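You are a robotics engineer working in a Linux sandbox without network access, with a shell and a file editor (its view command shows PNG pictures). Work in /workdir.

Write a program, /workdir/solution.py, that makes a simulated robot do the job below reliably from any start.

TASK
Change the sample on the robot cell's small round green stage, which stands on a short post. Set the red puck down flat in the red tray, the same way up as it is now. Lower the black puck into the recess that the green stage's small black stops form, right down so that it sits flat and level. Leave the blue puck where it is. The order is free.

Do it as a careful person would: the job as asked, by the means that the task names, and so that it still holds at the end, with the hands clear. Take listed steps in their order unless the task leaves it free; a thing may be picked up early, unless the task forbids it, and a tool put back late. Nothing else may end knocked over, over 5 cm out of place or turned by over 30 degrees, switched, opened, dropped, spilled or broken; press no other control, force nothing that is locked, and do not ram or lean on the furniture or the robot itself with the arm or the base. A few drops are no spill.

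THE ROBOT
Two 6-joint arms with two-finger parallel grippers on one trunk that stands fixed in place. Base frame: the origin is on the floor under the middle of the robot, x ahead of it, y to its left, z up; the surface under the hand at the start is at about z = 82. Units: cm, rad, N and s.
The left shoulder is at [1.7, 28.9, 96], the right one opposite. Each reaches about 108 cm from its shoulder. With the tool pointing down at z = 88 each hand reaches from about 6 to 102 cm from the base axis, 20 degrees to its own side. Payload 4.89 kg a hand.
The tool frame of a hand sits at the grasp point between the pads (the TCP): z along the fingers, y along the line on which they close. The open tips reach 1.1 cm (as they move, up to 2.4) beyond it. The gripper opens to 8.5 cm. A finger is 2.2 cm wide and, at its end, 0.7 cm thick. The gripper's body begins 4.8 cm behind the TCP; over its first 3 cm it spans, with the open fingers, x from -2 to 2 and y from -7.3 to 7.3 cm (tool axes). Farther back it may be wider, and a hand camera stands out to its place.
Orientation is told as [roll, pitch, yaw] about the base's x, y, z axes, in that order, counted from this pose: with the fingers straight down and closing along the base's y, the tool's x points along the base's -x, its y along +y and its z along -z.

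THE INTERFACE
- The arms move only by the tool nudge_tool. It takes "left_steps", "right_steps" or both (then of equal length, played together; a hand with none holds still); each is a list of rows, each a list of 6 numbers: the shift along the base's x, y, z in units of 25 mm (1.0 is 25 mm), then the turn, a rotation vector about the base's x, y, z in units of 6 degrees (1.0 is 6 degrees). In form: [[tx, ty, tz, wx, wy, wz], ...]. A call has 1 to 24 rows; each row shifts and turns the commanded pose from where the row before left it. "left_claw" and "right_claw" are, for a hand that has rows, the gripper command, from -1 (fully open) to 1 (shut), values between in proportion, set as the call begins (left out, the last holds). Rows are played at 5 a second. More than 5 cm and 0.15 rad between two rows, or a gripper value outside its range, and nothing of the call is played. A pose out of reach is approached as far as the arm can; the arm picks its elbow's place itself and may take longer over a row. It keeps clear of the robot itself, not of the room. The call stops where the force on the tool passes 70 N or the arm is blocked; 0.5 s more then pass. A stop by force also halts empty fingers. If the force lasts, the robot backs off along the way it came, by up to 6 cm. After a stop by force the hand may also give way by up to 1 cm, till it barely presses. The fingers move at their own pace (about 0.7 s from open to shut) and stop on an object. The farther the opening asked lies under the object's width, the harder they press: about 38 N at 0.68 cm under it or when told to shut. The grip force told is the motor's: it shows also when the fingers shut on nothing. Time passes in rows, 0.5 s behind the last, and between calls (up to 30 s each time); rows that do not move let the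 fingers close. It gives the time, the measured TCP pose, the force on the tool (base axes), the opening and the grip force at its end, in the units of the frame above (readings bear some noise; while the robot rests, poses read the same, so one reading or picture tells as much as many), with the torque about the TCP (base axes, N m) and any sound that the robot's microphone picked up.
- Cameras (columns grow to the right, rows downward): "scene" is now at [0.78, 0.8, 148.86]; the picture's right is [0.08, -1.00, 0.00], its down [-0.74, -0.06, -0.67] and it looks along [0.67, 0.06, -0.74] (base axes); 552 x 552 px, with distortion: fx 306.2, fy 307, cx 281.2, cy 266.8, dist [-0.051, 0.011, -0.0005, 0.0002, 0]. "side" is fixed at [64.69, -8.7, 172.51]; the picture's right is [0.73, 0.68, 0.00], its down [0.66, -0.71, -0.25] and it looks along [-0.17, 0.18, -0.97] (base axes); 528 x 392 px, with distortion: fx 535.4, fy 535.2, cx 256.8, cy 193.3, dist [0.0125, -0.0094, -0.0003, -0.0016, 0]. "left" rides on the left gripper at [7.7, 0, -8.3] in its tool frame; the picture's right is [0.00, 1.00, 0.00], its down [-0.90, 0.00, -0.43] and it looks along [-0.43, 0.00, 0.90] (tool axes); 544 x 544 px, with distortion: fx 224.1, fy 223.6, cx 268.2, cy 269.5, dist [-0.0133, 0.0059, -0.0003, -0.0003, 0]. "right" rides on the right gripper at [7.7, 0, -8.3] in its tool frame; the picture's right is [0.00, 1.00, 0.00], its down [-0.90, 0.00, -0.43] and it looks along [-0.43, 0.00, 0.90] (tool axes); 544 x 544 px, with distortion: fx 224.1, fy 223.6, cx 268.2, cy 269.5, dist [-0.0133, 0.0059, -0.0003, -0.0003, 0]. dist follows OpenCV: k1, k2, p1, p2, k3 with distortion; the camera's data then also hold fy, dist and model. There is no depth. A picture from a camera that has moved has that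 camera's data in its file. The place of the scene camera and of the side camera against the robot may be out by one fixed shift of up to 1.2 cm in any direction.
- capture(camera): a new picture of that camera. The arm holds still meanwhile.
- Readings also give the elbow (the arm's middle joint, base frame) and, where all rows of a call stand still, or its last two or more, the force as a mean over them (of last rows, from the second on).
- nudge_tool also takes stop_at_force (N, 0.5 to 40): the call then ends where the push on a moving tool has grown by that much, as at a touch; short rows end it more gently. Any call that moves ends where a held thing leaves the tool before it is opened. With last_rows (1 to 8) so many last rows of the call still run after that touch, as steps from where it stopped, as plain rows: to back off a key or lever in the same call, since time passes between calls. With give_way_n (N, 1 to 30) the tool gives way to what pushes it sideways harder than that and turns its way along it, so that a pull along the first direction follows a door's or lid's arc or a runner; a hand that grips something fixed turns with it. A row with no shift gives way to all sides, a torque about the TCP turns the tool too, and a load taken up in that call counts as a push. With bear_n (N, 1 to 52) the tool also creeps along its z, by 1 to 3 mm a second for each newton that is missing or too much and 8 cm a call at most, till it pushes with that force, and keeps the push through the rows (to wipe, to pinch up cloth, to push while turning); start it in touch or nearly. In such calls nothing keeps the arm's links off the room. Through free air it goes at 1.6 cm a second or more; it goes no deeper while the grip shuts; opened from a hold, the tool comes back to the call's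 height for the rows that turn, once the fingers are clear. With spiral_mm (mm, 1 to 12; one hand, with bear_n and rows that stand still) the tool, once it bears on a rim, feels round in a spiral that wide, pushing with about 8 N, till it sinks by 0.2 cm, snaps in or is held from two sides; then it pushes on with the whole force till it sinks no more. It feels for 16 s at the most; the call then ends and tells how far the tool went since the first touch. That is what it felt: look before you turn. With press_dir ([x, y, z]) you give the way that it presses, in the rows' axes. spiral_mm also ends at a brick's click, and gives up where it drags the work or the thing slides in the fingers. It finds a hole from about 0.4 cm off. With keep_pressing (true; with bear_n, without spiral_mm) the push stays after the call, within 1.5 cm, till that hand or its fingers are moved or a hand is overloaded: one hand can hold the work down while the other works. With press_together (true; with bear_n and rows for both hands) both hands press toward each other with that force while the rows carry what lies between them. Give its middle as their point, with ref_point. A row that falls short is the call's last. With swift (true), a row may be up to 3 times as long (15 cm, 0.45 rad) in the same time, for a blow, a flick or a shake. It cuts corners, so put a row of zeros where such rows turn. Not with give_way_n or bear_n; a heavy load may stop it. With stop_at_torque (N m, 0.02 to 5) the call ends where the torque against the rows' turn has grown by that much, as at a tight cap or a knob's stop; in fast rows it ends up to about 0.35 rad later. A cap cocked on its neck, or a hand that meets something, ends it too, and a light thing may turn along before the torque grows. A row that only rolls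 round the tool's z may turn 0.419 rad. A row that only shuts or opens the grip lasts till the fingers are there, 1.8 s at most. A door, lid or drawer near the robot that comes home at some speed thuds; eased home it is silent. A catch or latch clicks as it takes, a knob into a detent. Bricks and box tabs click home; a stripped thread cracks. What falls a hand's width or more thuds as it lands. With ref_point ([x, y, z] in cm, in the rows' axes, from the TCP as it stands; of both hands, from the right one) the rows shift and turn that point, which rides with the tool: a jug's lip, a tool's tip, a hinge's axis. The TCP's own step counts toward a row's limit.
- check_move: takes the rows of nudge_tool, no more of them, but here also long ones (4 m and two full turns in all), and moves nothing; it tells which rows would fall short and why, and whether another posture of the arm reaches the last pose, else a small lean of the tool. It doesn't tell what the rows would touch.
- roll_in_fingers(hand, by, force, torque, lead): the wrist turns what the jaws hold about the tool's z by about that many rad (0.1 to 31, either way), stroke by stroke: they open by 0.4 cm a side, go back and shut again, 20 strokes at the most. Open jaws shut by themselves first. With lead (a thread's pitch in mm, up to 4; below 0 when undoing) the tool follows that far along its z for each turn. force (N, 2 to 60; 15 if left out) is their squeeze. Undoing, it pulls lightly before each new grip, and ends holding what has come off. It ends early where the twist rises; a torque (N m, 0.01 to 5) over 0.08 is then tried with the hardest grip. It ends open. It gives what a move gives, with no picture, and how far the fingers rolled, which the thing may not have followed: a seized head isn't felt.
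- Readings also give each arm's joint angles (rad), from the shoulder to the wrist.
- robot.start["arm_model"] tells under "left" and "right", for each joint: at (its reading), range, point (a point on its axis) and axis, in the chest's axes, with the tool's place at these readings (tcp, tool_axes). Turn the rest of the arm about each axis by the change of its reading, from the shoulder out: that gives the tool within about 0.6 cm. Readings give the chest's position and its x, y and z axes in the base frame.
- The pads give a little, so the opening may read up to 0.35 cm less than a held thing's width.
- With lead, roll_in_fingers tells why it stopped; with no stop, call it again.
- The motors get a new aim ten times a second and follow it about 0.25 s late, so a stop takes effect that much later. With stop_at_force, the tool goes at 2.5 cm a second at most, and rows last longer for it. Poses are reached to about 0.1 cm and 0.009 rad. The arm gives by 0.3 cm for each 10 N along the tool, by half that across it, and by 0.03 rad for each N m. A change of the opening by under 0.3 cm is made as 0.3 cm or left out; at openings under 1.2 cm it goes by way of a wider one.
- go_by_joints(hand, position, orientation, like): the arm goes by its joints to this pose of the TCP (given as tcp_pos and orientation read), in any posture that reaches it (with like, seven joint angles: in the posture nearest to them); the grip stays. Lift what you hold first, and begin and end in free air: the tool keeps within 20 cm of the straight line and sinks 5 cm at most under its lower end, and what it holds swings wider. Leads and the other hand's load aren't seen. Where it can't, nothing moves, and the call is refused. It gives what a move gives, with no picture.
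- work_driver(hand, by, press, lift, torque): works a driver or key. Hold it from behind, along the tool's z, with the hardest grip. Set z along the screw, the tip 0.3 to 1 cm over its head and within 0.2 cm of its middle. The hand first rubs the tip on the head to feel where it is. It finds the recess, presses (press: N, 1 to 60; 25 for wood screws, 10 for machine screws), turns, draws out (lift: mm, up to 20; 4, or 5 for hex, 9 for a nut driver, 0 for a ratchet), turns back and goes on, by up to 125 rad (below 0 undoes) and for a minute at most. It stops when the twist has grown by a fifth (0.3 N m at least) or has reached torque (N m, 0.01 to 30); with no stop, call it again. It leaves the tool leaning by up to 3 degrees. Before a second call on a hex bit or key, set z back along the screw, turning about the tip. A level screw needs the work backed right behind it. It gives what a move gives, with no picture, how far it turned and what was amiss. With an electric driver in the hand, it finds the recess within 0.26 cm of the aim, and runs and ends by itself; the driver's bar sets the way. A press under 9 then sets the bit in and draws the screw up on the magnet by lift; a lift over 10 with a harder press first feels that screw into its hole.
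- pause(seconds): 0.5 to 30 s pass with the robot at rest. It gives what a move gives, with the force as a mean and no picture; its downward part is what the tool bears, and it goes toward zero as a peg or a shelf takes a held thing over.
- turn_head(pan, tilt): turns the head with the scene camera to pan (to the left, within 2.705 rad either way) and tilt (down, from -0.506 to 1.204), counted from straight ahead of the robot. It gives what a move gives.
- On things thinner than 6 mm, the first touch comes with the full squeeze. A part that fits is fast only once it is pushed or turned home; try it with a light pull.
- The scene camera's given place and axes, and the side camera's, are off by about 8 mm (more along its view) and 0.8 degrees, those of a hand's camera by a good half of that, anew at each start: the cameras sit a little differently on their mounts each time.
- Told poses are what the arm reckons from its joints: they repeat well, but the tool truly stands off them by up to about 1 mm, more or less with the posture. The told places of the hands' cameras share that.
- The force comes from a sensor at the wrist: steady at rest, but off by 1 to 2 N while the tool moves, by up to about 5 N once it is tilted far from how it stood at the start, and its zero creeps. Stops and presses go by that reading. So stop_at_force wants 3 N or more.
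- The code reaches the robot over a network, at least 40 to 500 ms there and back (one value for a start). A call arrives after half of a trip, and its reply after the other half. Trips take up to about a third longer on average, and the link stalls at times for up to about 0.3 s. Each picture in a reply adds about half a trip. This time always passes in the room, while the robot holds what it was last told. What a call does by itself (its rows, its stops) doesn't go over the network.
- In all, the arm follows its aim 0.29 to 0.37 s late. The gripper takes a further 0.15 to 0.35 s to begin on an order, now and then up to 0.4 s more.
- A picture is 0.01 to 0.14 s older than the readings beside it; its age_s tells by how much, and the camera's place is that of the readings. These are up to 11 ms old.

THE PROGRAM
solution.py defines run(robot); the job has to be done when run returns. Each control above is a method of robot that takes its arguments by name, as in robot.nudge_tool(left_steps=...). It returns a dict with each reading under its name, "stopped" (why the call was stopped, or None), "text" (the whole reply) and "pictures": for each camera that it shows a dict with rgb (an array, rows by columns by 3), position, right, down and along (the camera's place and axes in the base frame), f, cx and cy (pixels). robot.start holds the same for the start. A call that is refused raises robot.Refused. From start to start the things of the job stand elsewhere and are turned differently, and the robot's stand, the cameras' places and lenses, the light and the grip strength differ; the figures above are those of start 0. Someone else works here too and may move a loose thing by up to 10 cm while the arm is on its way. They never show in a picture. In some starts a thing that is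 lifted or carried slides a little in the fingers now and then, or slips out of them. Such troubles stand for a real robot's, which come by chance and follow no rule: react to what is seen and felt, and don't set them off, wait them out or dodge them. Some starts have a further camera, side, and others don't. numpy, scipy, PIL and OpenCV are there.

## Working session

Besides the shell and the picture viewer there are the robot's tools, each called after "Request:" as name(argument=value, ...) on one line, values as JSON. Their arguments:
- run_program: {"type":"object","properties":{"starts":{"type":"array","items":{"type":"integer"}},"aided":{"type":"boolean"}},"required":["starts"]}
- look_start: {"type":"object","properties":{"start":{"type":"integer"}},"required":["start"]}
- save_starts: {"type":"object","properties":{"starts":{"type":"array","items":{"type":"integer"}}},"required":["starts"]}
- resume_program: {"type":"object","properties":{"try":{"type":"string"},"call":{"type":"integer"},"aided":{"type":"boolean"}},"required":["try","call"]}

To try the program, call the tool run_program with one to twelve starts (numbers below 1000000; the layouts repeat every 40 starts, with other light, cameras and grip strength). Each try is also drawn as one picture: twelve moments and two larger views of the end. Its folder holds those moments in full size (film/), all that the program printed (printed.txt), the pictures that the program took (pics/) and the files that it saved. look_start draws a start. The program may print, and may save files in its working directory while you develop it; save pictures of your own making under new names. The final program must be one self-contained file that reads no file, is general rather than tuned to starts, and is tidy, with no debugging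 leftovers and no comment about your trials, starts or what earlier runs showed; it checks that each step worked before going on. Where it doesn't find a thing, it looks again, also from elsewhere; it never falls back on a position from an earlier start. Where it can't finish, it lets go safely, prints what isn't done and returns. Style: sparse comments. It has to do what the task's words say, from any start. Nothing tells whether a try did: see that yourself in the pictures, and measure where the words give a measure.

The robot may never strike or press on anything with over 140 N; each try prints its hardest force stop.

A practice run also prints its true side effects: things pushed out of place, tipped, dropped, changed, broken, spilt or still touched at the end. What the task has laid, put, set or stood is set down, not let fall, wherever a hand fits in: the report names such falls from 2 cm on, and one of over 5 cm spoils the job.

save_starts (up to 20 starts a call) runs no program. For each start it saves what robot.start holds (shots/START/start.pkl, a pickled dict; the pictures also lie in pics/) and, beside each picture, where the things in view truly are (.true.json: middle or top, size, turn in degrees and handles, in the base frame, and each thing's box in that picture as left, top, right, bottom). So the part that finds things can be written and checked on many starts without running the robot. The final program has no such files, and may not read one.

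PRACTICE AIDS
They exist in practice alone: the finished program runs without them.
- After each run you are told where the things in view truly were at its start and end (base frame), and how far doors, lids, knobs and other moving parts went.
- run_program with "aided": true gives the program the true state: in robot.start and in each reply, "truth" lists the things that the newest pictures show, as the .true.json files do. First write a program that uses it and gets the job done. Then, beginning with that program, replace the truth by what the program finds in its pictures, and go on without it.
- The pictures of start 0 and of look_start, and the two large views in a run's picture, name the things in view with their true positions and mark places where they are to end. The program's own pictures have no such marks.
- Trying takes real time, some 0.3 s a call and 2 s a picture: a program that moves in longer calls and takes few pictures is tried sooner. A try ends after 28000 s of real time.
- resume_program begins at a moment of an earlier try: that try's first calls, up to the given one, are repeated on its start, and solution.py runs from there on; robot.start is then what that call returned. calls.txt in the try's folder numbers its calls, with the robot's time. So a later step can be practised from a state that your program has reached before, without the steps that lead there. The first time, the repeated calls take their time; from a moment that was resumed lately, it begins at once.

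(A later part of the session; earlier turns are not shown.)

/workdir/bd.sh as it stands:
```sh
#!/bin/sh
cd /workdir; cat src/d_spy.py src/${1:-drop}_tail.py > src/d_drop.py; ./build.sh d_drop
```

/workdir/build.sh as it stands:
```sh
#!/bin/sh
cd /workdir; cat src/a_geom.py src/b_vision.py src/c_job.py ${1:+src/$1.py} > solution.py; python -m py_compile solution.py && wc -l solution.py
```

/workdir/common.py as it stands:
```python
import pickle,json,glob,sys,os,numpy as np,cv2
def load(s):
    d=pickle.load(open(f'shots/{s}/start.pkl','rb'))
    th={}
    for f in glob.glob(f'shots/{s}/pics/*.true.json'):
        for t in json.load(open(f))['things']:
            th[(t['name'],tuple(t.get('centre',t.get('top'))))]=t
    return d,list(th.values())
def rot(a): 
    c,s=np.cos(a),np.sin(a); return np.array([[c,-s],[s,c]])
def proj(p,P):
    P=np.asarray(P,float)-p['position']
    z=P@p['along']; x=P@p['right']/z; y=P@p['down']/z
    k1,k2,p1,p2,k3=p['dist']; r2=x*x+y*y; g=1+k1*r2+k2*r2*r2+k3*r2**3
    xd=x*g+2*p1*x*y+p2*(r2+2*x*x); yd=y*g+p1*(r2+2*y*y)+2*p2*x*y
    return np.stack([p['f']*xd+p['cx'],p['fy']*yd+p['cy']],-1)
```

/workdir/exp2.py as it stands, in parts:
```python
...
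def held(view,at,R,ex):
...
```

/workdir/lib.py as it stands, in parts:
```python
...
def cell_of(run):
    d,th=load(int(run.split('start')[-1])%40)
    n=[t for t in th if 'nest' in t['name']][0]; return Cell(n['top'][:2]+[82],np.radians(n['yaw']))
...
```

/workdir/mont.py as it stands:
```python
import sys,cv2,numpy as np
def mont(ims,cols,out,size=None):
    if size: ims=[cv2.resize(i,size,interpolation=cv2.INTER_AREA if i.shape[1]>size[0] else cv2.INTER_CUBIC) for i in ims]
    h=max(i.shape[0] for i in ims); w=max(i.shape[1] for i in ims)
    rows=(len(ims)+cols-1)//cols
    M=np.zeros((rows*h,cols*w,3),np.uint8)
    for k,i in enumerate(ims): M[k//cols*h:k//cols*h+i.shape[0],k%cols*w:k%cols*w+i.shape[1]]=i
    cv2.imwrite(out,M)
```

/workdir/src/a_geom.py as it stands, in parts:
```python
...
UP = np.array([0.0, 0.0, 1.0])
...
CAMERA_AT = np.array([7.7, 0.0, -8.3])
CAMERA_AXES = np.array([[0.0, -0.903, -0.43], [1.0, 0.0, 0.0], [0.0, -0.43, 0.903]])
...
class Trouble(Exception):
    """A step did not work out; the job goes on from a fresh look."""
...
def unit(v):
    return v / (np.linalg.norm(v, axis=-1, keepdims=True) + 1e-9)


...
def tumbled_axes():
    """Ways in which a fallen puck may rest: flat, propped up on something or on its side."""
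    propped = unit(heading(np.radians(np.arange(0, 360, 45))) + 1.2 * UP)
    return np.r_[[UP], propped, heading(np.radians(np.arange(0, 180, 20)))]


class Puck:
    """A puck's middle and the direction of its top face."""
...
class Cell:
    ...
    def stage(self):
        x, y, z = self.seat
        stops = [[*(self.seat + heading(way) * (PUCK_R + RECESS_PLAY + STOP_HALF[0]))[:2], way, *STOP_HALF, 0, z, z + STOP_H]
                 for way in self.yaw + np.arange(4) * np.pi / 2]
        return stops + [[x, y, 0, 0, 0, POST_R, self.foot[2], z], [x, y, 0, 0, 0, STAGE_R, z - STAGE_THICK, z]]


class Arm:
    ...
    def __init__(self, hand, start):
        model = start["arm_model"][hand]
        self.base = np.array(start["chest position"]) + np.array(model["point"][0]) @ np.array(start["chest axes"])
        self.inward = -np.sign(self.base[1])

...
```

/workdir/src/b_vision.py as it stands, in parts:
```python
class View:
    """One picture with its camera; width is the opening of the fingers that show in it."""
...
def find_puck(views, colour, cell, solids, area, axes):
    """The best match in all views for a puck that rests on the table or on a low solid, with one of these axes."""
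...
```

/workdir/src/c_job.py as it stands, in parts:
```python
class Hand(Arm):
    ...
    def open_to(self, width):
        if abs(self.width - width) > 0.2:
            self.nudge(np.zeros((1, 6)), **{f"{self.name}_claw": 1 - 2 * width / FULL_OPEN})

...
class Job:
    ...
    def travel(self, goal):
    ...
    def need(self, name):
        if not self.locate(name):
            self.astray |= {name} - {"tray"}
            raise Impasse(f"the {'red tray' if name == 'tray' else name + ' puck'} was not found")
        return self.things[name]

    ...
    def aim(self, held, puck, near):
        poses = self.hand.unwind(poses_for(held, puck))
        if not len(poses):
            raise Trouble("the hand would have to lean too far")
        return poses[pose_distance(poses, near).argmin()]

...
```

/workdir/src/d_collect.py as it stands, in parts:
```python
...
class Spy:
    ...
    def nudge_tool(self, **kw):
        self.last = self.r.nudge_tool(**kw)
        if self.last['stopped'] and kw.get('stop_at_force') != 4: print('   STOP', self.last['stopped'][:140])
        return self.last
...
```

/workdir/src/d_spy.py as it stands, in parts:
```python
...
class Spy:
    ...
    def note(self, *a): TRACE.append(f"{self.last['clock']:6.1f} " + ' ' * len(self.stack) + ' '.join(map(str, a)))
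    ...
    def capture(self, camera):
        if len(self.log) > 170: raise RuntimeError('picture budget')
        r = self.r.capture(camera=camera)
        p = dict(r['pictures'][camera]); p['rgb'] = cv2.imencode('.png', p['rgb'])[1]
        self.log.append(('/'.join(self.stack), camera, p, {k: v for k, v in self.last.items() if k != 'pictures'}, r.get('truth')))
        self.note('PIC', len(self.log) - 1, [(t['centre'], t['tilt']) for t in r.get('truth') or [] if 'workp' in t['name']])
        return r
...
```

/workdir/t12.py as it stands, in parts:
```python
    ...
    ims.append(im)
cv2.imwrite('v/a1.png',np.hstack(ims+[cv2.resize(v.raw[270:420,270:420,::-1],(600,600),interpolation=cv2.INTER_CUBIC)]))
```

Request:
run_program(starts=[60,61,63])

```text
start 60: the program ran to its end; ended at 159 s after 82 calls; force stops 0; side effects: none; picture: runs/013_start60/film.png
truly, at the start (base frame, cm): round workpiece middle [70.3, -2.7, 91.2], turned -4.0 degrees; reject tray top [63.4, -17.2, 82.4], turned 86.0 degrees; round workpiece middle [71.8, -15.3, 83.2], turned -100.0 degrees; first cell pick-up nest top [70.3, -2.7, 90.0], turned -4.0 degrees; reject tray middle [63.4, -17.2, 83.2], turned 86.0 degrees; first cell motors button middle [34.6, 14.4, 76.5], slid to -0.0 (shut 0.0, open 0.4); first cell teach button middle [34.2, 8.9, 76.5], slid to -0.0 (shut 0.0, open 0.4); first cell master button middle [35.9, 0.5, 76.5], slid to -0.0 (shut 0.0, open 0.4); first robot wrist middle [83.1, 18.0, 143.0], turned to 0.0 degrees (shut -100.0, open 30.0); first cell emergency stop middle [29.6, 0.9, 78.8], slid to 0.0 (shut 0.0, open 1.0); first cell home button middle [26.6, 15.0, 76.5], slid to -0.0 (shut 0.0, open 0.4)
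truly, at the end (base frame, cm): round workpiece middle [63.3, -17.2, 83.6], turned -45.0 degrees; reject tray top [63.4, -17.2, 82.4], turned 86.0 degrees; round workpiece middle [70.4, -2.8, 91.2], turned -101.0 degrees; first cell pick-up nest top [70.3, -2.7, 90.0], turned -4.0 degrees
truly, parts that move: first cell motors button slides from 0 (shut) to 4 (open) mm: -0 at the start, -0 to -0 on the way, -0 at the end; first cell teach button slides from 0 (shut) to 4 (open) mm: -0 at the start, -0 to -0 on the way, -0 at the end; first cell master button slides from 0 (shut) to 4 (open) mm: -0 at the start, -0 to -0 on the way, -0 at the end; first robot wrist turns from -100 (shut) to 30 (open) degrees: 0 at the start, 0 to 0 on the way, 0 at the end; first cell emergency stop slides from 0 (shut) to 10 (open) mm: 0 at the start, 0 to 0 on the way, 0 at the end; first cell home button slides from 0 (shut) to 4 (open) mm: -0 at the start, -0 to -0 on the way, -0 at the end; first robot turret turns from -70 (shut) to 70 (open) degrees: 0 at the start, 0 to 0 on the way, 0 at the end; first cell jog plus button slides from 0 (shut) to 4 (open) mm: -0 at the start, -0 to -0 on the way, -0 at the end
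The red puck sits flat in the red tray.
The black puck sits flat in the recess of the stage.

start 61: the program ran to its end; ended at 555 s after 210 calls; force stops 0; side effects: cell1 piece was dropped, not set down; picture: runs/013_start61/film.png
truly, at the start (base frame, cm): round workpiece middle [67.9, -1.9, 91.2], turned -1.0 degrees; reject tray top [61.6, -16.7, 82.4], turned 89.0 degrees; round workpiece middle [74.3, -9.5, 83.2], turned -63.0 degrees; first cell pick-up nest top [67.9, -1.9, 90.0], turned -1.0 degrees; reject tray middle [61.6, -16.7, 83.2], turned 89.0 degrees; round workpiece middle [77.1, -18.6, 83.2], turned 24.0 degrees
truly, at the end (base frame, cm): round workpiece middle [61.4, -16.8, 83.6], turned 76.0 degrees; reject tray top [61.4, -16.6, 82.4], turned 90.0 degrees; round workpiece middle [67.9, -1.9, 91.2], turned -64.0 degrees; first cell pick-up nest top [67.9, -1.9, 90.0], turned -1.0 degrees
truly, parts that move: first robot wrist turns from -100 (shut) to 30 (open) degrees: 0 at the start, 0 to 0 on the way, 0 at the end; first robot turret turns from -70 (shut) to 70 (open) degrees: 0 at the start, 0 to 0 on the way, 0 at the end; first cell master button slides from 0 (shut) to 4 (open) mm: -0 at the start, -0 to -0 on the way, -0 at the end; first cell teach button slides from 0 (shut) to 4 (open) mm: -0 at the start, -0 to -0 on the way, -0 at the end; first cell emergency stop slides from 0 (shut) to 10 (open) mm: 0 at the start, 0 to 0 on the way, 0 at the end; first cell motors button slides from 0 (shut) to 4 (open) mm: -0 at the start, -0 to -0 on the way, -0 at the end; first cell start button slides from 0 (shut) to 4 (open) mm: -0 at the start, -0 to -0 on the way, -0 at the end; first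 cell home button slides from 0 (shut) to 4 (open) mm: -0 at the start, -0 to -0 on the way, -0 at the end
Starting over with the red puck: the left hand did not arrive: stopped in row 6 (left hand): the held thing left the tool.
Starting over with the red puck: the left hand did not arrive: stopped in row 8 (left hand): the held thing left the tool.
Starting over with the red puck: the left hand did not arrive: stopped in row 1 (left hand): the held thing left the tool.
The red puck sits flat in the red tray.
The black puck sits flat in the recess of the stage.

start 63: the program ran to its end; ended at 477 s after 211 calls; force stops 0; side effects: none; picture: runs/013_start63/film.png
truly, at the start (base frame, cm): round workpiece middle [70.7, -3.3, 91.2], turned -1.0 degrees; reject tray top [64.7, -18.2, 82.4], turned 89.0 degrees; round workpiece middle [77.7, -12.8, 83.2], turned -133.0 degrees; first cell pick-up nest top [70.7, -3.3, 90.0], turned -1.0 degrees; first robot wrist middle [82.2, 18.1, 143.0], turned to 0.0 degrees (shut -100.0, open 30.0); reject tray middle [64.7, -18.2, 83.2], turned 89.0 degrees
truly, at the end (base frame, cm): round workpiece middle [64.5, -18.0, 83.6], turned 88.0 degrees; reject tray top [64.7, -18.2, 82.4], turned 89.0 degrees; round workpiece middle [70.6, -3.2, 91.2], turned -135.0 degrees; first cell pick-up nest top [70.7, -3.3, 90.0], turned -1.0 degrees
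truly, parts that move: first robot wrist turns from -100 (shut) to 30 (open) degrees: 0 at the start, 0 to 0 on the way, 0 at the end; first robot turret turns from -70 (shut) to 70 (open) degrees: 0 at the start, 0 to 0 on the way, 0 at the end; first cell master button slides from 0 (shut) to 4 (open) mm: -0 at the start, -0 to -0 on the way, -0 at the end; first cell teach button slides from 0 (shut) to 4 (open) mm: -0 at the start, -0 to -0 on the way, -0 at the end; first cell emergency stop slides from 0 (shut) to 10 (open) mm: 0 at the start, 0 to 0 on the way, 0 at the end; first cell motors button slides from 0 (shut) to 4 (open) mm: -0 at the start, -0 to -0 on the way, -0 at the end; first cell start button slides from 0 (shut) to 4 (open) mm: -0 at the start, -0 to -0 on the way, -0 at the end; first cell home button slides from 0 (shut) to 4 (open) mm: -0 at the start, -0 to -0 on the way, -0 at the end
Starting over with the red puck: the left hand did not arrive: stopped in row 6 (left hand): the held thing left the tool.
Starting over with the red puck: the left hand did not arrive: stopped in row 10 (left hand): the held thing left the tool.
Starting over with the black puck: the left hand did not arrive: stopped in row 9 (left hand): the held thing left the tool.
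The red puck sits flat in the red tray.
The black puck sits flat in the recess of the stage.
```

```bash
cd /workdir && ls runs/013_start61 runs/013_start61/film; ls runs/013_start61/pics | wc -l; head -c 900 runs/013_start61/calls.txt; echo; grep -n "claw\|pause" runs/013_start61/calls.txt | cut -c1-130
```

```text
runs/013_start61:
calls.txt
film
film.png
pics
printed.txt
solution.py

runs/013_start61/film:
00_0s.png
01_27s.png
02_50s.png
03_89s.png
04_116s.png
05_148s.png
06_181s.png
07_235s.png
08_297s.png
09_374s.png
10_467s.png
11_555s.png
138
1 1.8 s nudge_tool
2 5.0 s nudge_tool
3 7.5 s nudge_tool
4 8.0 s capture
5 12.0 s nudge_tool
6 12.5 s capture
7 17.7 s nudge_tool
8 18.2 s capture
9 21.2 s nudge_tool
10 21.8 s capture
11 26.8 s nudge_tool
12 31.5 s nudge_tool
13 32.1 s capture
14 35.6 s nudge_tool
15 37.6 s nudge_tool
16 38.0 s capture
17 42.2 s nudge_tool
18 43.9 s nudge_tool
19 47.0 s nudge_tool
20 50.0 s nudge_tool
21 52.1 s pause
22 54.0 s nudge_tool
23 56.5 s nudge_tool
24 57.1 s capture
25 59.9 s nudge_tool
26 60.4 s capture
27 64.9 s nudge_tool
28 65.4 s capture
29 69.5 s nudge_tool
30 73.1 s nudge_tool
31 73.6 s capture
32 77.0 s nudge_tool
33 77.5 s capture
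34 88.8 s nudge_tool
35 91.3 s nudge_tool
36 91.8 s capture
37 95.9 s nudge_tool
38 97.8 s nudge_tool
39 101.1 s nudge_tool
40 105.1 s nudge_tool
41 107.4 s nudge_tool
42 110.8 s nudge_tool
43 112.3 s nudge_tool
44 112.9 s capture
45 116.5 s nudge_tool
46 11
21:21 52.1 s pause
69:69 188.2 s pause
93:93 262.8 s pause
```

View /workdir/runs/013_start61/film.png

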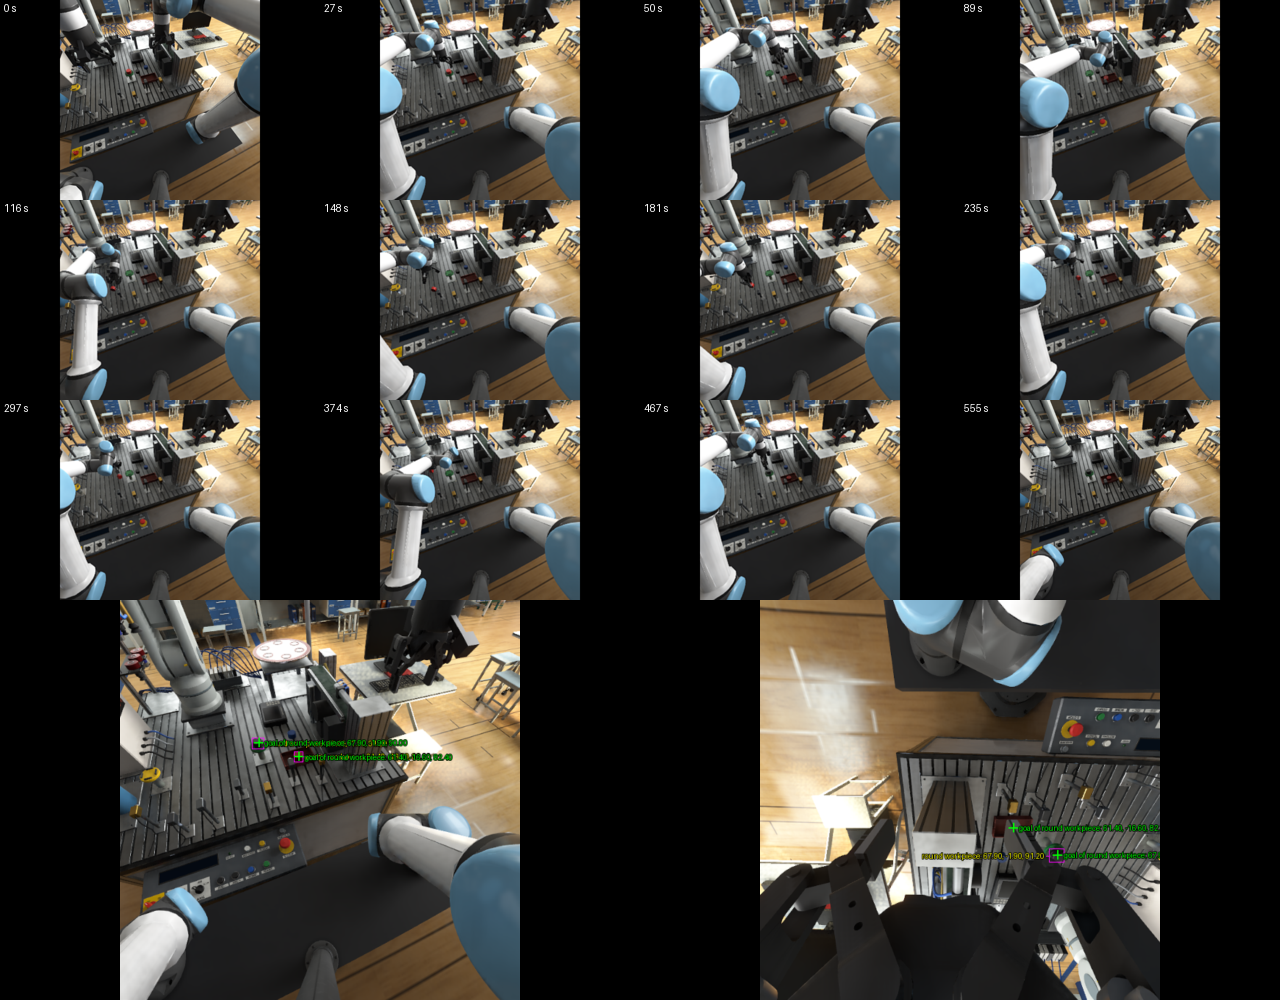

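```bash
cd /workdir && cat > slips.py <<'EOF'
import glob,re,sys,numpy as np
num=lambda s:[float(x) for x in re.findall(r'-?\d+\.?\d*(?:e[-+]?\d+)?',s)]
for f in sorted(sum((glob.glob(f'runs/{a}*/trace.txt') for a in sys.argv[1:]),[])):
    out=[];hold=None;cur=None
    for l in open(f):
        w=l.split()
        if w[1].startswith('approach') and '->' in l: n=num(l.split('->')[1]); hold=n[5:8]+n[8:11]
        if w[1]=='.':
            n=num(l); t,z,wd,g=n[0],n[3],n[7],n[8]
            if cur is None and g>8 and 2.2<wd<4.3: cur=[t,z,g,wd,hold,0]
            elif cur and ('left the tool' in l or g<2):
                lost='left the tool' in l or wd<cur[3]-.3
                out.append(f"{'LOST' if lost else 'ok'}({cur[0]:.0f}+{t-cur[0]:.0f}s"+(f" z{z:.0f} dz{z-cur[1]:.0f} w{cur[3]:.1f}>{wd:.1f}" if lost else '')+(f" slid{cur[5]:.1f}" if cur[5]>.3 else '')+')'); G=cur[2]; cur=None
        if w[1]=='fit_held' and cur and cur[4] and len(cur[4])>2:
            n=num(l.split('->')[1]); cur[5]=max(cur[5],np.linalg.norm(np.array(n[:3])-cur[4][:3]))
    if any('LOST' in o or 'slid' in o for o in out): print(f[5:-10],f'{G:.0f}N',len(out),' '.join(o if 'LOST' in o or 'slid' in o else 'ok' for o in out))
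EOF
python slips.py 00 01 | cut -c1-700
```

```text
009_start16 41N 8 ok ok(152+12s slid0.5) ok(194+13s slid0.6) ok(233+13s slid0.5) ok ok(340+12s slid0.8) ok ok(459+12s slid0.3)
009_start17 20N 2 LOST(40+10s z89 dz-5 w4.0>2.8) ok
009_start18 24N 1 LOST(42+6s z97 dz3 w3.9>2.8)
010_start16 41N 2 ok ok(72+16s slid0.5)
010_start17 21N 4 LOST(34+7s z91 dz-3 w3.9>2.8) ok ok(188+20s slid1.0) ok
011_start11 41N 10 ok ok ok LOST(4822+12s z91 dz6 w4.0>2.8) LOST(4946+10s z90 dz5 w4.0>2.8) ok ok ok(5128+17s slid0.7) LOST(5179+8s z92 dz7 w4.0>2.8) ok
011_start18 25N 7 ok ok(132+24s slid0.4) ok ok LOST(332+8s z95 dz8 w2.5>1.3) ok ok
011_start4 20N 13 LOST(42+8s z100 dz7 w4.0>2.8) ok LOST(164+11s z94 dz7 w2.5>1.2) LOST(297+13s z95 dz9 w4.0>2.8) ok LOST(407+12s z98 dz12 w4.0>2.8) LOST(485+3s z92 dz5 w3.9>2.8) LOST(532+2s z90 dz3 w4.0>2.8) LOST(624+3s z92 dz5 w4.0>2.8) LOST(672+2s z89 dz2 w4.0>2.8) LOST(766+2s z89 dz2 w3.9>2.8) ok ok
012_start16 40N 7 ok ok ok ok ok(290+15s slid0.4) ok ok
012_start3 35N 12 ok ok ok ok ok ok ok(600+25s slid0.4) LOST(661+4s z91 dz6 w4.0>2.5) ok(699+21s slid0.3) ok ok ok
```

```bash
cd /workdir && cat > pv.py <<'EOF'
from lib import *
run=sys.argv[1]; ims=[]
for f in sorted(glob.glob(run+'/pics/*.json')):
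    j=json.load(open(f)); n=os.path.basename(f)
    if 'left' not in n and 'right' not in n: continue
    A=np.stack([j[k] for k in ('right','down','along')],1)@CAMERA_AXES.T; tcp=np.array(j['position'])-A@CAMERA_AT
    im=cv2.imread(f[:-5]+'.png')[140:400,140:400]; im=cv2.resize(im,(130,130),interpolation=cv2.INTER_AREA)
    cv2.putText(im,f'{n[:3]} {tcp[0]:.0f} {tcp[1]:.0f} {tcp[2]:.1f}',(2,11),0,.38,(0,255,255)); cv2.putText(im,f'{np.arccos(-unit(A[:,2])[2]):.2f}',(2,23),0,.38,(0,255,255)); ims.append(im)
mont(ims[int(sys.argv[2]):int(sys.argv[3])],12,'v/a1.png')
EOF
python pv.py runs/013_start61 6 66; awk '$1>=56 && $1<=185 {printf "%s:%s%s ", $1,$2,substr($4,1,1)}' runs/013_start61/calls.txt
```

```text
56:144.4n 57:148.5n 58:150.0n 59:150.4c 60:161.0n 61:165.3n 62:169.6n 63:170.1c 64:171.7n 65:175.3n 66:177.2n 67:180.7n 68:186.2n 69:188.2p 70:189.9n 71:195.7n 72:196.2c 73:200.0n 74:200.5c 75:205.5n 76:207.0n 77:207.5c 78:212.5n 79:214.1n 80:214.6c 81:220.4n 82:224.2n 83:224.7c 84:234.8n 85:240.7n 86:245.6n 87:247.7n 88:248.2c 89:252.2n 90:253.9n 91:257.2n 92:260.7n 93:262.8p 94:264.6n 95:268.1n 96:274.0n 97:274.6c 98:280.3n 99:280.8c 100:285.1n 101:286.6n 102:287.1c 103:293.1n 104:293.6c 105:296.7n 106:297.2c 107:306.9n 108:310.6n 109:311.1c 110:312.7n 111:316.5n 112:318.2n 113:321.5n 114:326.1n 115:328.0n 116:328.5c 117:332.1n 118:332.6c 119:334.4n 120:337.6n 121:338.0c 122:340.2n 123:343.5n 124:345.7n 125:348.2n 126:348.7c 127:354.1n 128:355.8n 129:356.4c 130:359.6n 131:361.2n 132:361.7c 133:367.4n 134:372.0n 135:372.5c 136:374.1n 137:377.9n 138:379.5n 139:382.8n 140:386.9n 141:389.4n 142:389.9c 143:393.6n 144:394.1c 145:395.9n 146:398.8n 147:399.2c 148:401.5n 149:404.5n 150:406.9n 151:407.5c 152:412.5n 153:413.0c 154:417.2n 155:417.7c 156:424.1n 157:424.6c 158:429.3n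 159:433.3n 160:433.8c 161:437.0n 162:437.5c 163:441.6n 164:443.5n 165:446.8n 166:449.8n 167:451.6n 168:452.1c 169:455.9n 170:456.4c 171:458.2n 172:461.2n 173:461.7c 174:464.0n 175:467.2n 176:469.8n 177:470.3c 178:475.5n 179:476.0c 180:479.0n 181:479.5c 182:483.0n 183:484.9n 184:485.4c 185:488.8n 
```

View /workdir/v/a1.png

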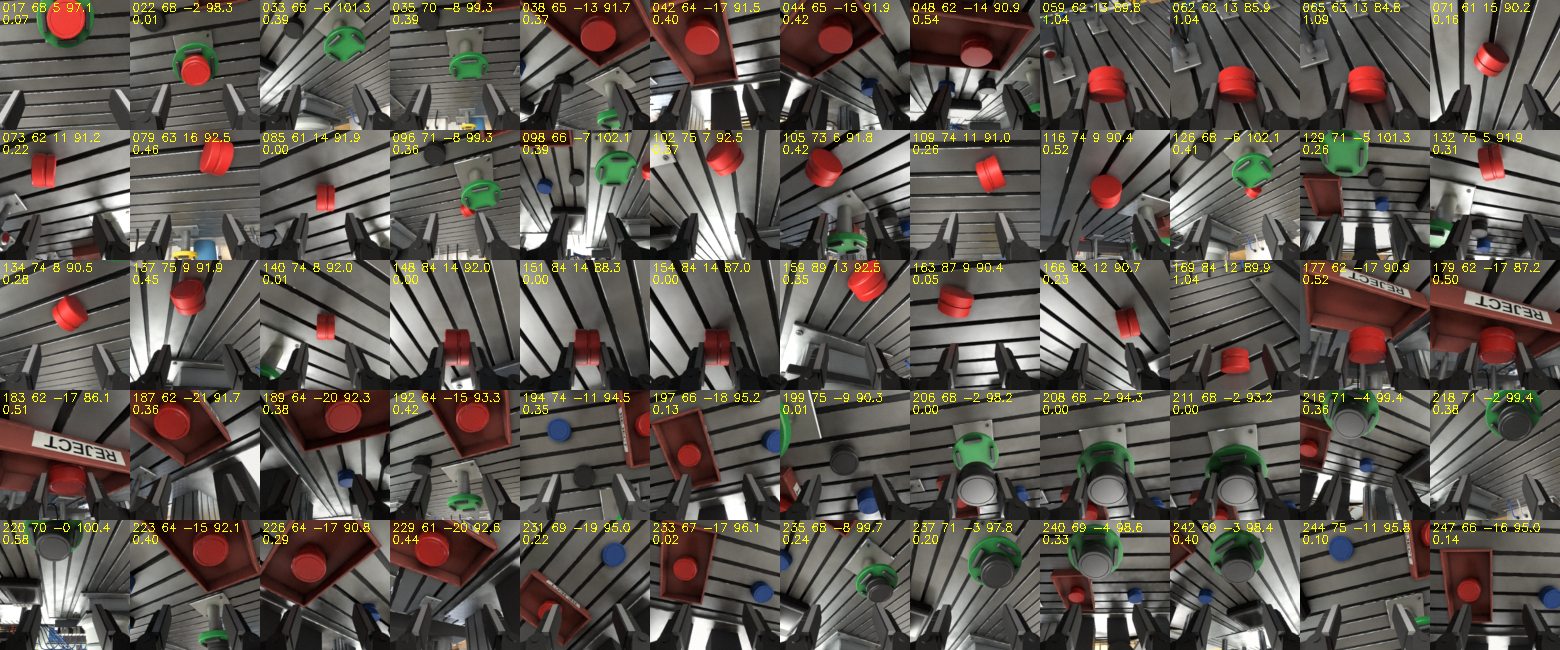

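```bash
cd /workdir && cat > solution.py <<'EOF'
def run(robot):
    print([l for l in robot.start["text"].splitlines() if not l.startswith(("right", "chest", "head", "left_joint", "left_elbow"))])
    print([l for l in robot.pause(seconds=3)["text"].splitlines() if not l.startswith(("right", "chest", "head", "left_j", "left_e", "left_t", "left_o", "left_f"))])
EOF
```

```text
(no output)
```

Request:
resume_program(try="013_start61", call=68)

```text
start 61: the program ran to its end; ended at 190 s after 1 calls; force stops 0; side effects: cell1 piece tipped; picture: runs/014_start61/film.png
truly, at the start (base frame, cm): round workpiece middle [67.9, -1.9, 91.2], turned -1.0 degrees; reject tray top [61.6, -16.7, 82.4], turned 89.0 degrees; round workpiece middle [74.3, -9.5, 83.2], turned -63.0 degrees; first cell pick-up nest top [67.9, -1.9, 90.0], turned -1.0 degrees; reject tray middle [61.6, -16.7, 83.2], turned 89.0 degrees; round workpiece middle [77.1, -18.6, 83.2], turned 24.0 degrees
truly, at the end (base frame, cm): round workpiece middle [72.1, 8.6, 84.0], turned 114.0 degrees; reject tray top [61.4, -16.6, 82.4], turned 90.0 degrees; round workpiece middle [74.3, -9.5, 83.2], turned -63.0 degrees; first cell pick-up nest top [67.9, -1.9, 90.0], turned -1.0 degrees; reject tray middle [61.4, -16.6, 83.2], turned 90.0 degrees; round workpiece middle [77.1, -18.6, 83.2], turned 24.0 degrees; teach pendant middle [97.2, -14.0, 83.7], turned -4.0 degrees; first robot turret middle [109.0, 18.7, 107.3], turned to 0.0 degrees (shut -70.0, open 70.0); first cell master button middle [33.3, -0.3, 76.5], slid to -0.0 (shut 0.0, open 0.4); first cell teach button middle [31.2, 8.1, 76.5], slid to -0.0 (shut 0.0, open 0.4); first cell motors button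 middle [31.3, 13.6, 76.5], slid to -0.0 (shut 0.0, open 0.4)
truly, parts that move: first robot wrist turns from -100 (shut) to 30 (open) degrees: 0 at the start, 0 to 0 on the way, 0 at the end; first robot turret turns from -70 (shut) to 70 (open) degrees: 0 at the start, 0 to 0 on the way, 0 at the end; first cell master button slides from 0 (shut) to 4 (open) mm: -0 at the start, -0 to -0 on the way, -0 at the end; first cell teach button slides from 0 (shut) to 4 (open) mm: -0 at the start, -0 to -0 on the way, -0 at the end; first cell emergency stop slides from 0 (shut) to 10 (open) mm: 0 at the start, 0 to 0 on the way, 0 at the end; first cell motors button slides from 0 (shut) to 4 (open) mm: -0 at the start, -0 to -0 on the way, -0 at the end; first cell start button slides from 0 (shut) to 4 (open) mm: -0 at the start, -0 to -0 on the way, -0 at the end; first cell home button slides from 0 (shut) to 4 (open) mm: -0 at the start, -0 to -0 on the way, -0 at the end
['clock: 186.2', 'left_tcp_pos: [71.77, 9.51, 95.6]', 'left_orientation: [0.006, -0.088, -1.154]', 'left_force: [-0.7, 0.2, 0.0]', 'left_ft_torque: [-0.01, -0.11, 0.03]', 'left_grip_width: 1.31', 'left_grasp_force: 0.1', "left joints allow a turn about the tool's z of: [2.094, -3.84]", 'heard: thud', 'stopped in row 8 (left hand): the held thing left the tool; the commanded pose is now the measured one']
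['clock: 190.2', 'left_mean force: [-0.64, 0.12, 0.0]', 'left_grip_width: 1.31', 'left_grasp_force: 0.1']
```

Request:
resume_program(try="013_start61", call=92)

```text
start 61: the program ran to its end; ended at 266 s after 1 calls; force stops 0; side effects: cell1 piece was dropped, not set down; picture: runs/015_start61/film.png
truly, at the start (base frame, cm): round workpiece middle [67.9, -1.9, 91.2], turned -1.0 degrees; reject tray top [61.6, -16.7, 82.4], turned 89.0 degrees; round workpiece middle [74.3, -9.5, 83.2], turned -63.0 degrees; first cell pick-up nest top [67.9, -1.9, 90.0], turned -1.0 degrees; reject tray middle [61.6, -16.7, 83.2], turned 89.0 degrees; round workpiece middle [77.1, -18.6, 83.2], turned 24.0 degrees
truly, at the end (base frame, cm): round workpiece middle [76.5, 11.8, 83.2], turned 152.0 degrees; reject tray top [61.4, -16.6, 82.4], turned 90.0 degrees; round workpiece middle [74.3, -9.5, 83.2], turned -63.0 degrees; first cell pick-up nest top [67.9, -1.9, 90.0], turned -1.0 degrees; round workpiece middle [77.1, -18.6, 83.2], turned 24.0 degrees; teach pendant middle [97.2, -14.0, 83.7], turned -4.0 degrees; first robot turret middle [109.0, 18.7, 107.3], turned to 0.0 degrees (shut -70.0, open 70.0); reject tray middle [61.4, -16.6, 83.2], turned 90.0 degrees
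truly, parts that move: first robot turret turns from -70 (shut) to 70 (open) degrees: 0 at the start, 0 to 0 on the way, 0 at the end; first cell master button slides from 0 (shut) to 4 (open) mm: -0 at the start, -0 to -0 on the way, -0 at the end; first cell teach button slides from 0 (shut) to 4 (open) mm: -0 at the start, -0 to -0 on the way, -0 at the end; first cell motors button slides from 0 (shut) to 4 (open) mm: -0 at the start, -0 to -0 on the way, -0 at the end; first cell emergency stop slides from 0 (shut) to 10 (open) mm: 0 at the start, 0 to 0 on the way, 0 at the end
['clock: 262.2', 'left_tcp_pos: [80.23, 8.46, 96.91]', 'left_orientation: [-0.001, 0.419, -2.721]', 'left_force: [0.1, 1.6, 0.5]', 'left_ft_torque: [-0.2, 0.04, -0.08]', 'left_grip_width: 2.8', 'left_grasp_force: 0.1', "left joints allow a turn about the tool's z of: [0.524, -5.411]"]
['clock: 266.2', 'left_mean force: [0.08, 1.58, 0.51]', 'left_grip_width: 2.8', 'left_grasp_force: 0.1']
```

```bash
cd /workdir && cat > solution.py <<'EOF'
def run(robot):
    def show(r):
        c = robot.capture(camera="left")
        print(r["clock"], r["left_tcp_pos"], r["left_orientation"], r["left_grip_width"], r["left_grasp_force"], [(t["centre"], t["tilt"], t["yaw"]) for t in c["truth"] if "workp" in t["name"]][:1])
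    show(robot.start)
    for k in range(5):
        show(robot.nudge_tool(left_steps=[[0, 0, .2, 0, 0, 0]] * 3))
EOF
```

```text
(no output)
```

Request:
resume_program(try="013_start61", call=90, aided=true)

```text
start 61: the program ran to its end; ended at 267 s after 11 calls; force stops 0; side effects: cell1 piece was dropped, not set down; picture: runs/016_start61/film.png
truly, at the start (base frame, cm): round workpiece middle [67.9, -1.9, 91.2], turned -1.0 degrees; reject tray top [61.6, -16.7, 82.4], turned 89.0 degrees; round workpiece middle [74.3, -9.5, 83.2], turned -63.0 degrees; first cell pick-up nest top [67.9, -1.9, 90.0], turned -1.0 degrees; reject tray middle [61.6, -16.7, 83.2], turned 89.0 degrees; round workpiece middle [77.1, -18.6, 83.2], turned 24.0 degrees
truly, at the end (base frame, cm): round workpiece middle [76.5, 11.8, 83.2], turned 152.0 degrees; reject tray top [61.4, -16.6, 82.4], turned 90.0 degrees; round workpiece middle [74.3, -9.5, 83.2], turned -63.0 degrees; first cell pick-up nest top [67.9, -1.9, 90.0], turned -1.0 degrees; round workpiece middle [77.1, -18.6, 83.2], turned 24.0 degrees; reject tray middle [61.4, -16.6, 83.2], turned 90.0 degrees; teach pendant middle [97.2, -14.0, 83.7], turned -4.0 degrees; first robot turret middle [109.0, 18.7, 107.3], turned to 0.0 degrees (shut -70.0, open 70.0); first cell master button middle [33.3, -0.3, 76.5], slid to -0.0 (shut 0.0, open 0.4)
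truly, parts that move: first robot turret turns from -70 (shut) to 70 (open) degrees: 0 at the start, 0 to 0 on the way, 0 at the end; first cell master button slides from 0 (shut) to 4 (open) mm: -0 at the start, -0 to -0 on the way, -0 at the end; first cell teach button slides from 0 (shut) to 4 (open) mm: -0 at the start, -0 to -0 on the way, -0 at the end; first cell motors button slides from 0 (shut) to 4 (open) mm: -0 at the start, -0 to -0 on the way, -0 at the end; first cell emergency stop slides from 0 (shut) to 10 (open) mm: 0 at the start, 0 to 0 on the way, 0 at the end
253.6 [73.62, 9.33, 85.21] [-0.003, -0.522, -2.705] 2.8 0.0 [([76.5, 11.8, 83.2], 0, 152.0)]
256.2 [73.64, 9.3, 86.75] [-0.003, -0.52, -2.705] 2.8 0.0 [([76.5, 11.8, 83.2], 0, 152.0)]
258.6 [73.61, 9.33, 88.22] [-0.003, -0.522, -2.705] 2.8 0.1 [([76.5, 11.8, 83.2], 0, 152.0)]
261.1 [73.61, 9.32, 89.72] [-0.003, -0.522, -2.705] 2.8 0.1 [([76.5, 11.8, 83.2], 0, 152.0)]
263.6 [73.62, 9.34, 91.25] [-0.003, -0.522, -2.705] 2.8 0.0 [([76.5, 11.8, 83.2], 0, 152.0)]
266.0 [73.62, 9.32, 92.73] [-0.003, -0.52, -2.705] 2.8 0.1 [([76.5, 11.8, 83.2], 0, 152.0)]
```

```bash
cd /workdir && cat > solution.py <<'EOF'
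def run(robot):
    def show(r):
        c = robot.capture(camera="left")
        print(r["clock"], r["left_tcp_pos"], r["left_orientation"], r["left_grip_width"], r["left_grasp_force"], [(t["centre"], t["tilt"], t["yaw"]) for t in c["truth"] if "workp" in t["name"]][:1])
    show(robot.pause(seconds=0.5))
EOF
python - <<'EOF'
from lib import *
for n in ('116','140'):
    j=json.load(open(f'runs/013_start61/pics/{n}_left.json')); j['rgb']=cv2.imread(f'runs/013_start61/pics/{n}_left.png')[...,::-1]
    v=View(j,5.5); c=cell_of('start61'); p,m=find_puck([v],'red',c,c.stage(),(0,15,5,18),tumbled_axes()); print(p.centre,p.axis,m)
EOF
```

```text
[71.99  8.28 84.  ] [0.84 0.54 0.  ] 0.3908457601678719
[73.81  7.24 84.  ] [0.9  0.43 0.  ] 0.4087343701563664
```

Request:
resume_program(try="013_start61", call=87, aided=true)

```text
start 61: the program ran to its end; ended at 250 s after 2 calls; force stops 0; side effects: cell1 piece was dropped, not set down; picture: runs/017_start61/film.png
truly, at the start (base frame, cm): round workpiece middle [67.9, -1.9, 91.2], turned -1.0 degrees; reject tray top [61.6, -16.7, 82.4], turned 89.0 degrees; round workpiece middle [74.3, -9.5, 83.2], turned -63.0 degrees; first cell pick-up nest top [67.9, -1.9, 90.0], turned -1.0 degrees; reject tray middle [61.6, -16.7, 83.2], turned 89.0 degrees; round workpiece middle [77.1, -18.6, 83.2], turned 24.0 degrees
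truly, at the end (base frame, cm): round workpiece middle [76.5, 11.8, 83.2], turned 152.0 degrees; reject tray top [61.4, -16.6, 82.4], turned 90.0 degrees; round workpiece middle [74.3, -9.5, 83.2], turned -63.0 degrees; first cell pick-up nest top [67.9, -1.9, 90.0], turned -1.0 degrees; round workpiece middle [77.1, -18.6, 83.2], turned 24.0 degrees; reject tray middle [61.4, -16.6, 83.2], turned 90.0 degrees; teach pendant middle [97.2, -14.0, 83.7], turned -4.0 degrees; first robot turret middle [109.0, 18.7, 107.3], turned to 0.0 degrees (shut -70.0, open 70.0); first cell master button middle [33.3, -0.3, 76.5], slid to -0.0 (shut 0.0, open 0.4); first cell teach button middle [31.2, 8.1, 76.5], slid to -0.0 (shut 0.0, open 0.4); first cell motors button middle [31.3, 13.6, 76.5], slid to -0.0 (shut 0.0, open 0.4)
truly, parts that move: first robot turret turns from -70 (shut) to 70 (open) degrees: 0 at the start, 0 to 0 on the way, 0 at the end; first cell master button slides from 0 (shut) to 4 (open) mm: -0 at the start, -0 to -0 on the way, -0 at the end; first cell teach button slides from 0 (shut) to 4 (open) mm: -0 at the start, -0 to -0 on the way, -0 at the end; first cell motors button slides from 0 (shut) to 4 (open) mm: -0 at the start, -0 to -0 on the way, -0 at the end; first cell emergency stop slides from 0 (shut) to 10 (open) mm: 0 at the start, 0 to 0 on the way, 0 at the end
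249.0 [73.7, 9.43, 90.31] [0.006, -0.526, -2.726] 5.47 0.1 [([76.5, 11.8, 83.2], 0, 152.0)]
```

Request:
resume_program(try="013_start61", call=23, aided=true)

```text
start 61: the program ran to its end; ended at 59 s after 2 calls; force stops 0; side effects: cell1 piece tipped; cell1 piece was dropped, not set down; picture: runs/018_start61/film.png
truly, at the start (base frame, cm): round workpiece middle [67.9, -1.9, 91.2], turned -1.0 degrees; reject tray top [61.6, -16.7, 82.4], turned 89.0 degrees; round workpiece middle [74.3, -9.5, 83.2], turned -63.0 degrees; first cell pick-up nest top [67.9, -1.9, 90.0], turned -1.0 degrees; reject tray middle [61.6, -16.7, 83.2], turned 89.0 degrees; round workpiece middle [77.1, -18.6, 83.2], turned 24.0 degrees
truly, at the end (base frame, cm): round workpiece middle [62.3, -14.4, 83.6], turned 72.0 degrees; reject tray top [61.4, -16.6, 82.4], turned 90.0 degrees; round workpiece middle [74.3, -9.5, 83.2], turned -63.0 degrees; first cell pick-up nest top [67.9, -1.9, 90.0], turned -1.0 degrees; reject tray middle [61.4, -16.6, 83.2], turned 90.0 degrees; round workpiece middle [77.1, -18.6, 83.2], turned 24.0 degrees; teach pendant middle [97.2, -14.0, 83.7], turned -4.0 degrees; first cell master button middle [33.3, -0.3, 76.5], slid to -0.0 (shut 0.0, open 0.4)
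truly, parts that move: first robot wrist turns from -100 (shut) to 30 (open) degrees: 0 at the start, 0 to 0 on the way, 0 at the end; first robot turret turns from -70 (shut) to 70 (open) degrees: 0 at the start, 0 to 0 on the way, 0 at the end; first cell master button slides from 0 (shut) to 4 (open) mm: -0 at the start, -0 to -0 on the way, -0 at the end; first cell teach button slides from 0 (shut) to 4 (open) mm: -0 at the start, -0 to -0 on the way, -0 at the end; first cell emergency stop slides from 0 (shut) to 10 (open) mm: 0 at the start, 0 to 0 on the way, 0 at the end; first cell motors button slides from 0 (shut) to 4 (open) mm: -0 at the start, -0 to -0 on the way, -0 at the end
58.1 [68.19, -5.97, 101.19] [-0.001, -0.389, 0.695] 5.52 0.1 [([62.3, -14.4, 83.6], 180, 72.0)]
```

Request:
resume_program(try="013_start61", call=75, aided=true)

```text
start 61: the program ran to its end; ended at 208 s after 2 calls; force stops 0; side effects: cell1 piece was dropped, not set down; picture: runs/019_start61/film.png
truly, at the start (base frame, cm): round workpiece middle [67.9, -1.9, 91.2], turned -1.0 degrees; reject tray top [61.6, -16.7, 82.4], turned 89.0 degrees; round workpiece middle [74.3, -9.5, 83.2], turned -63.0 degrees; first cell pick-up nest top [67.9, -1.9, 90.0], turned -1.0 degrees; reject tray middle [61.6, -16.7, 83.2], turned 89.0 degrees; round workpiece middle [77.1, -18.6, 83.2], turned 24.0 degrees
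truly, at the end (base frame, cm): round workpiece middle [76.5, 11.8, 83.2], turned 152.0 degrees; reject tray top [61.4, -16.6, 82.4], turned 90.0 degrees; round workpiece middle [74.3, -9.5, 83.2], turned -63.0 degrees; first cell pick-up nest top [67.9, -1.9, 90.0], turned -1.0 degrees; round workpiece middle [77.1, -18.6, 83.2], turned 24.0 degrees; reject tray middle [61.4, -16.6, 83.2], turned 90.0 degrees; teach pendant middle [97.2, -14.0, 83.7], turned -4.0 degrees; first robot turret middle [109.0, 18.7, 107.3], turned to 0.0 degrees (shut -70.0, open 70.0)
truly, parts that move: first robot turret turns from -70 (shut) to 70 (open) degrees: 0 at the start, 0 to 0 on the way, 0 at the end; first cell master button slides from 0 (shut) to 4 (open) mm: -0 at the start, -0 to -0 on the way, -0 at the end; first cell teach button slides from 0 (shut) to 4 (open) mm: -0 at the start, -0 to -0 on the way, -0 at the end; first cell motors button slides from 0 (shut) to 4 (open) mm: -0 at the start, -0 to -0 on the way, -0 at the end
206.8 [74.92, 6.97, 94.88] [0.002, -0.374, -0.257] 4.0 0.1 [([76.5, 11.8, 83.2], 0, 152.0)]
```

```bash
cd /workdir && cat > src/one_tail.py <<'EOF'
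DROPS = {'red': 1, 'black': 0}
_carry = Job.carry
def carry(self):
    c = self.carried
    if DROPS[c]:
        DROPS[c] -= 1
        spot = Puck(self.need('tray').foot + UP * 10)
        self.travel(self.aim(self.held, spot, self.hand.pose))
        self.hand.open_to(self.held.width + 0.8)
        SPY.note('DROPPED', c, self.hand.pose)
        raise Trouble('dropped')
    return _carry(self)
Job.carry = carry
EOF
./bd.sh one
```

```text
1429 solution.py
```

Request:
run_program(starts=[60,61], aided=true)

```text
start 60: the program ran to its end; ended at 195 s after 94 calls; force stops 0; side effects: none; picture: runs/020_start60/film.png
truly, at the start (base frame, cm): round workpiece middle [70.3, -2.7, 91.2], turned -4.0 degrees; reject tray top [63.4, -17.2, 82.4], turned 86.0 degrees; round workpiece middle [71.8, -15.3, 83.2], turned -100.0 degrees; first cell pick-up nest top [70.3, -2.7, 90.0], turned -4.0 degrees; reject tray middle [63.4, -17.2, 83.2], turned 86.0 degrees; first cell motors button middle [34.6, 14.4, 76.5], slid to -0.0 (shut 0.0, open 0.4); first cell teach button middle [34.2, 8.9, 76.5], slid to -0.0 (shut 0.0, open 0.4); first cell master button middle [35.9, 0.5, 76.5], slid to -0.0 (shut 0.0, open 0.4); first robot wrist middle [83.1, 18.0, 143.0], turned to 0.0 degrees (shut -100.0, open 30.0); first cell emergency stop middle [29.6, 0.9, 78.8], slid to 0.0 (shut 0.0, open 1.0); first cell home button middle [26.6, 15.0, 76.5], slid to -0.0 (shut 0.0, open 0.4)
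truly, at the end (base frame, cm): round workpiece middle [63.4, -17.2, 83.6], turned -9.0 degrees; reject tray top [63.4, -17.2, 82.4], turned 86.0 degrees; round workpiece middle [70.3, -2.8, 91.2], turned -100.0 degrees; first cell pick-up nest top [70.3, -2.7, 90.0], turned -4.0 degrees
truly, parts that move: first cell motors button slides from 0 (shut) to 4 (open) mm: -0 at the start, -0 to -0 on the way, -0 at the end; first cell teach button slides from 0 (shut) to 4 (open) mm: -0 at the start, -0 to -0 on the way, -0 at the end; first cell master button slides from 0 (shut) to 4 (open) mm: -0 at the start, -0 to -0 on the way, -0 at the end; first robot wrist turns from -100 (shut) to 30 (open) degrees: 0 at the start, 0 to 0 on the way, 0 at the end; first cell emergency stop slides from 0 (shut) to 10 (open) mm: 0 at the start, 0 to 0 on the way, 0 at the end; first cell home button slides from 0 (shut) to 4 (open) mm: -0 at the start, -0 to -0 on the way, -0 at the end; first robot turret turns from -70 (shut) to 70 (open) degrees: 0 at the start, 0 to 0 on the way, 0 at the end; first cell jog plus button slides from 0 (shut) to 4 (open) mm: -0 at the start, -0 to -0 on the way, -0 at the end
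Starting over with the red puck: dropped.
The red puck sits flat in the red tray.
The black puck sits flat in the recess of the stage.

start 61: the program ran to its end; ended at 265 s after 107 calls; force stops 0; side effects: none; picture: runs/020_start61/film.png
truly, at the start (base frame, cm): round workpiece middle [67.9, -1.9, 91.2], turned -1.0 degrees; reject tray top [61.6, -16.7, 82.4], turned 89.0 degrees; round workpiece middle [74.3, -9.5, 83.2], turned -63.0 degrees; first cell pick-up nest top [67.9, -1.9, 90.0], turned -1.0 degrees; reject tray middle [61.6, -16.7, 83.2], turned 89.0 degrees; round workpiece middle [77.1, -18.6, 83.2], turned 24.0 degrees
truly, at the end (base frame, cm): round workpiece middle [61.5, -16.6, 83.6], turned 12.0 degrees; reject tray top [61.6, -16.7, 82.4], turned 89.0 degrees; round workpiece middle [67.9, -2.0, 91.2], turned -66.0 degrees; first cell pick-up nest top [67.9, -1.9, 90.0], turned -1.0 degrees
truly, parts that move: first robot wrist turns from -100 (shut) to 30 (open) degrees: 0 at the start, 0 to 0 on the way, 0 at the end; first robot turret turns from -70 (shut) to 70 (open) degrees: 0 at the start, 0 to 0 on the way, 0 at the end; first cell master button slides from 0 (shut) to 4 (open) mm: -0 at the start, -0 to -0 on the way, -0 at the end; first cell teach button slides from 0 (shut) to 4 (open) mm: -0 at the start, -0 to -0 on the way, -0 at the end; first cell emergency stop slides from 0 (shut) to 10 (open) mm: 0 at the start, 0 to 0 on the way, 0 at the end; first cell motors button slides from 0 (shut) to 4 (open) mm: -0 at the start, -0 to -0 on the way, -0 at the end; first cell jog plus button slides from 0 (shut) to 4 (open) mm: -0 at the start, -0 to -0 on the way, -0 at the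 end; first cell home button slides from 0 (shut) to 4 (open) mm: -0 at the start, -0 to -0 on the way, -0 at the end
Starting over with the red puck: dropped.
The red puck sits flat in the red tray.
The black puck sits flat in the recess of the stage.
```

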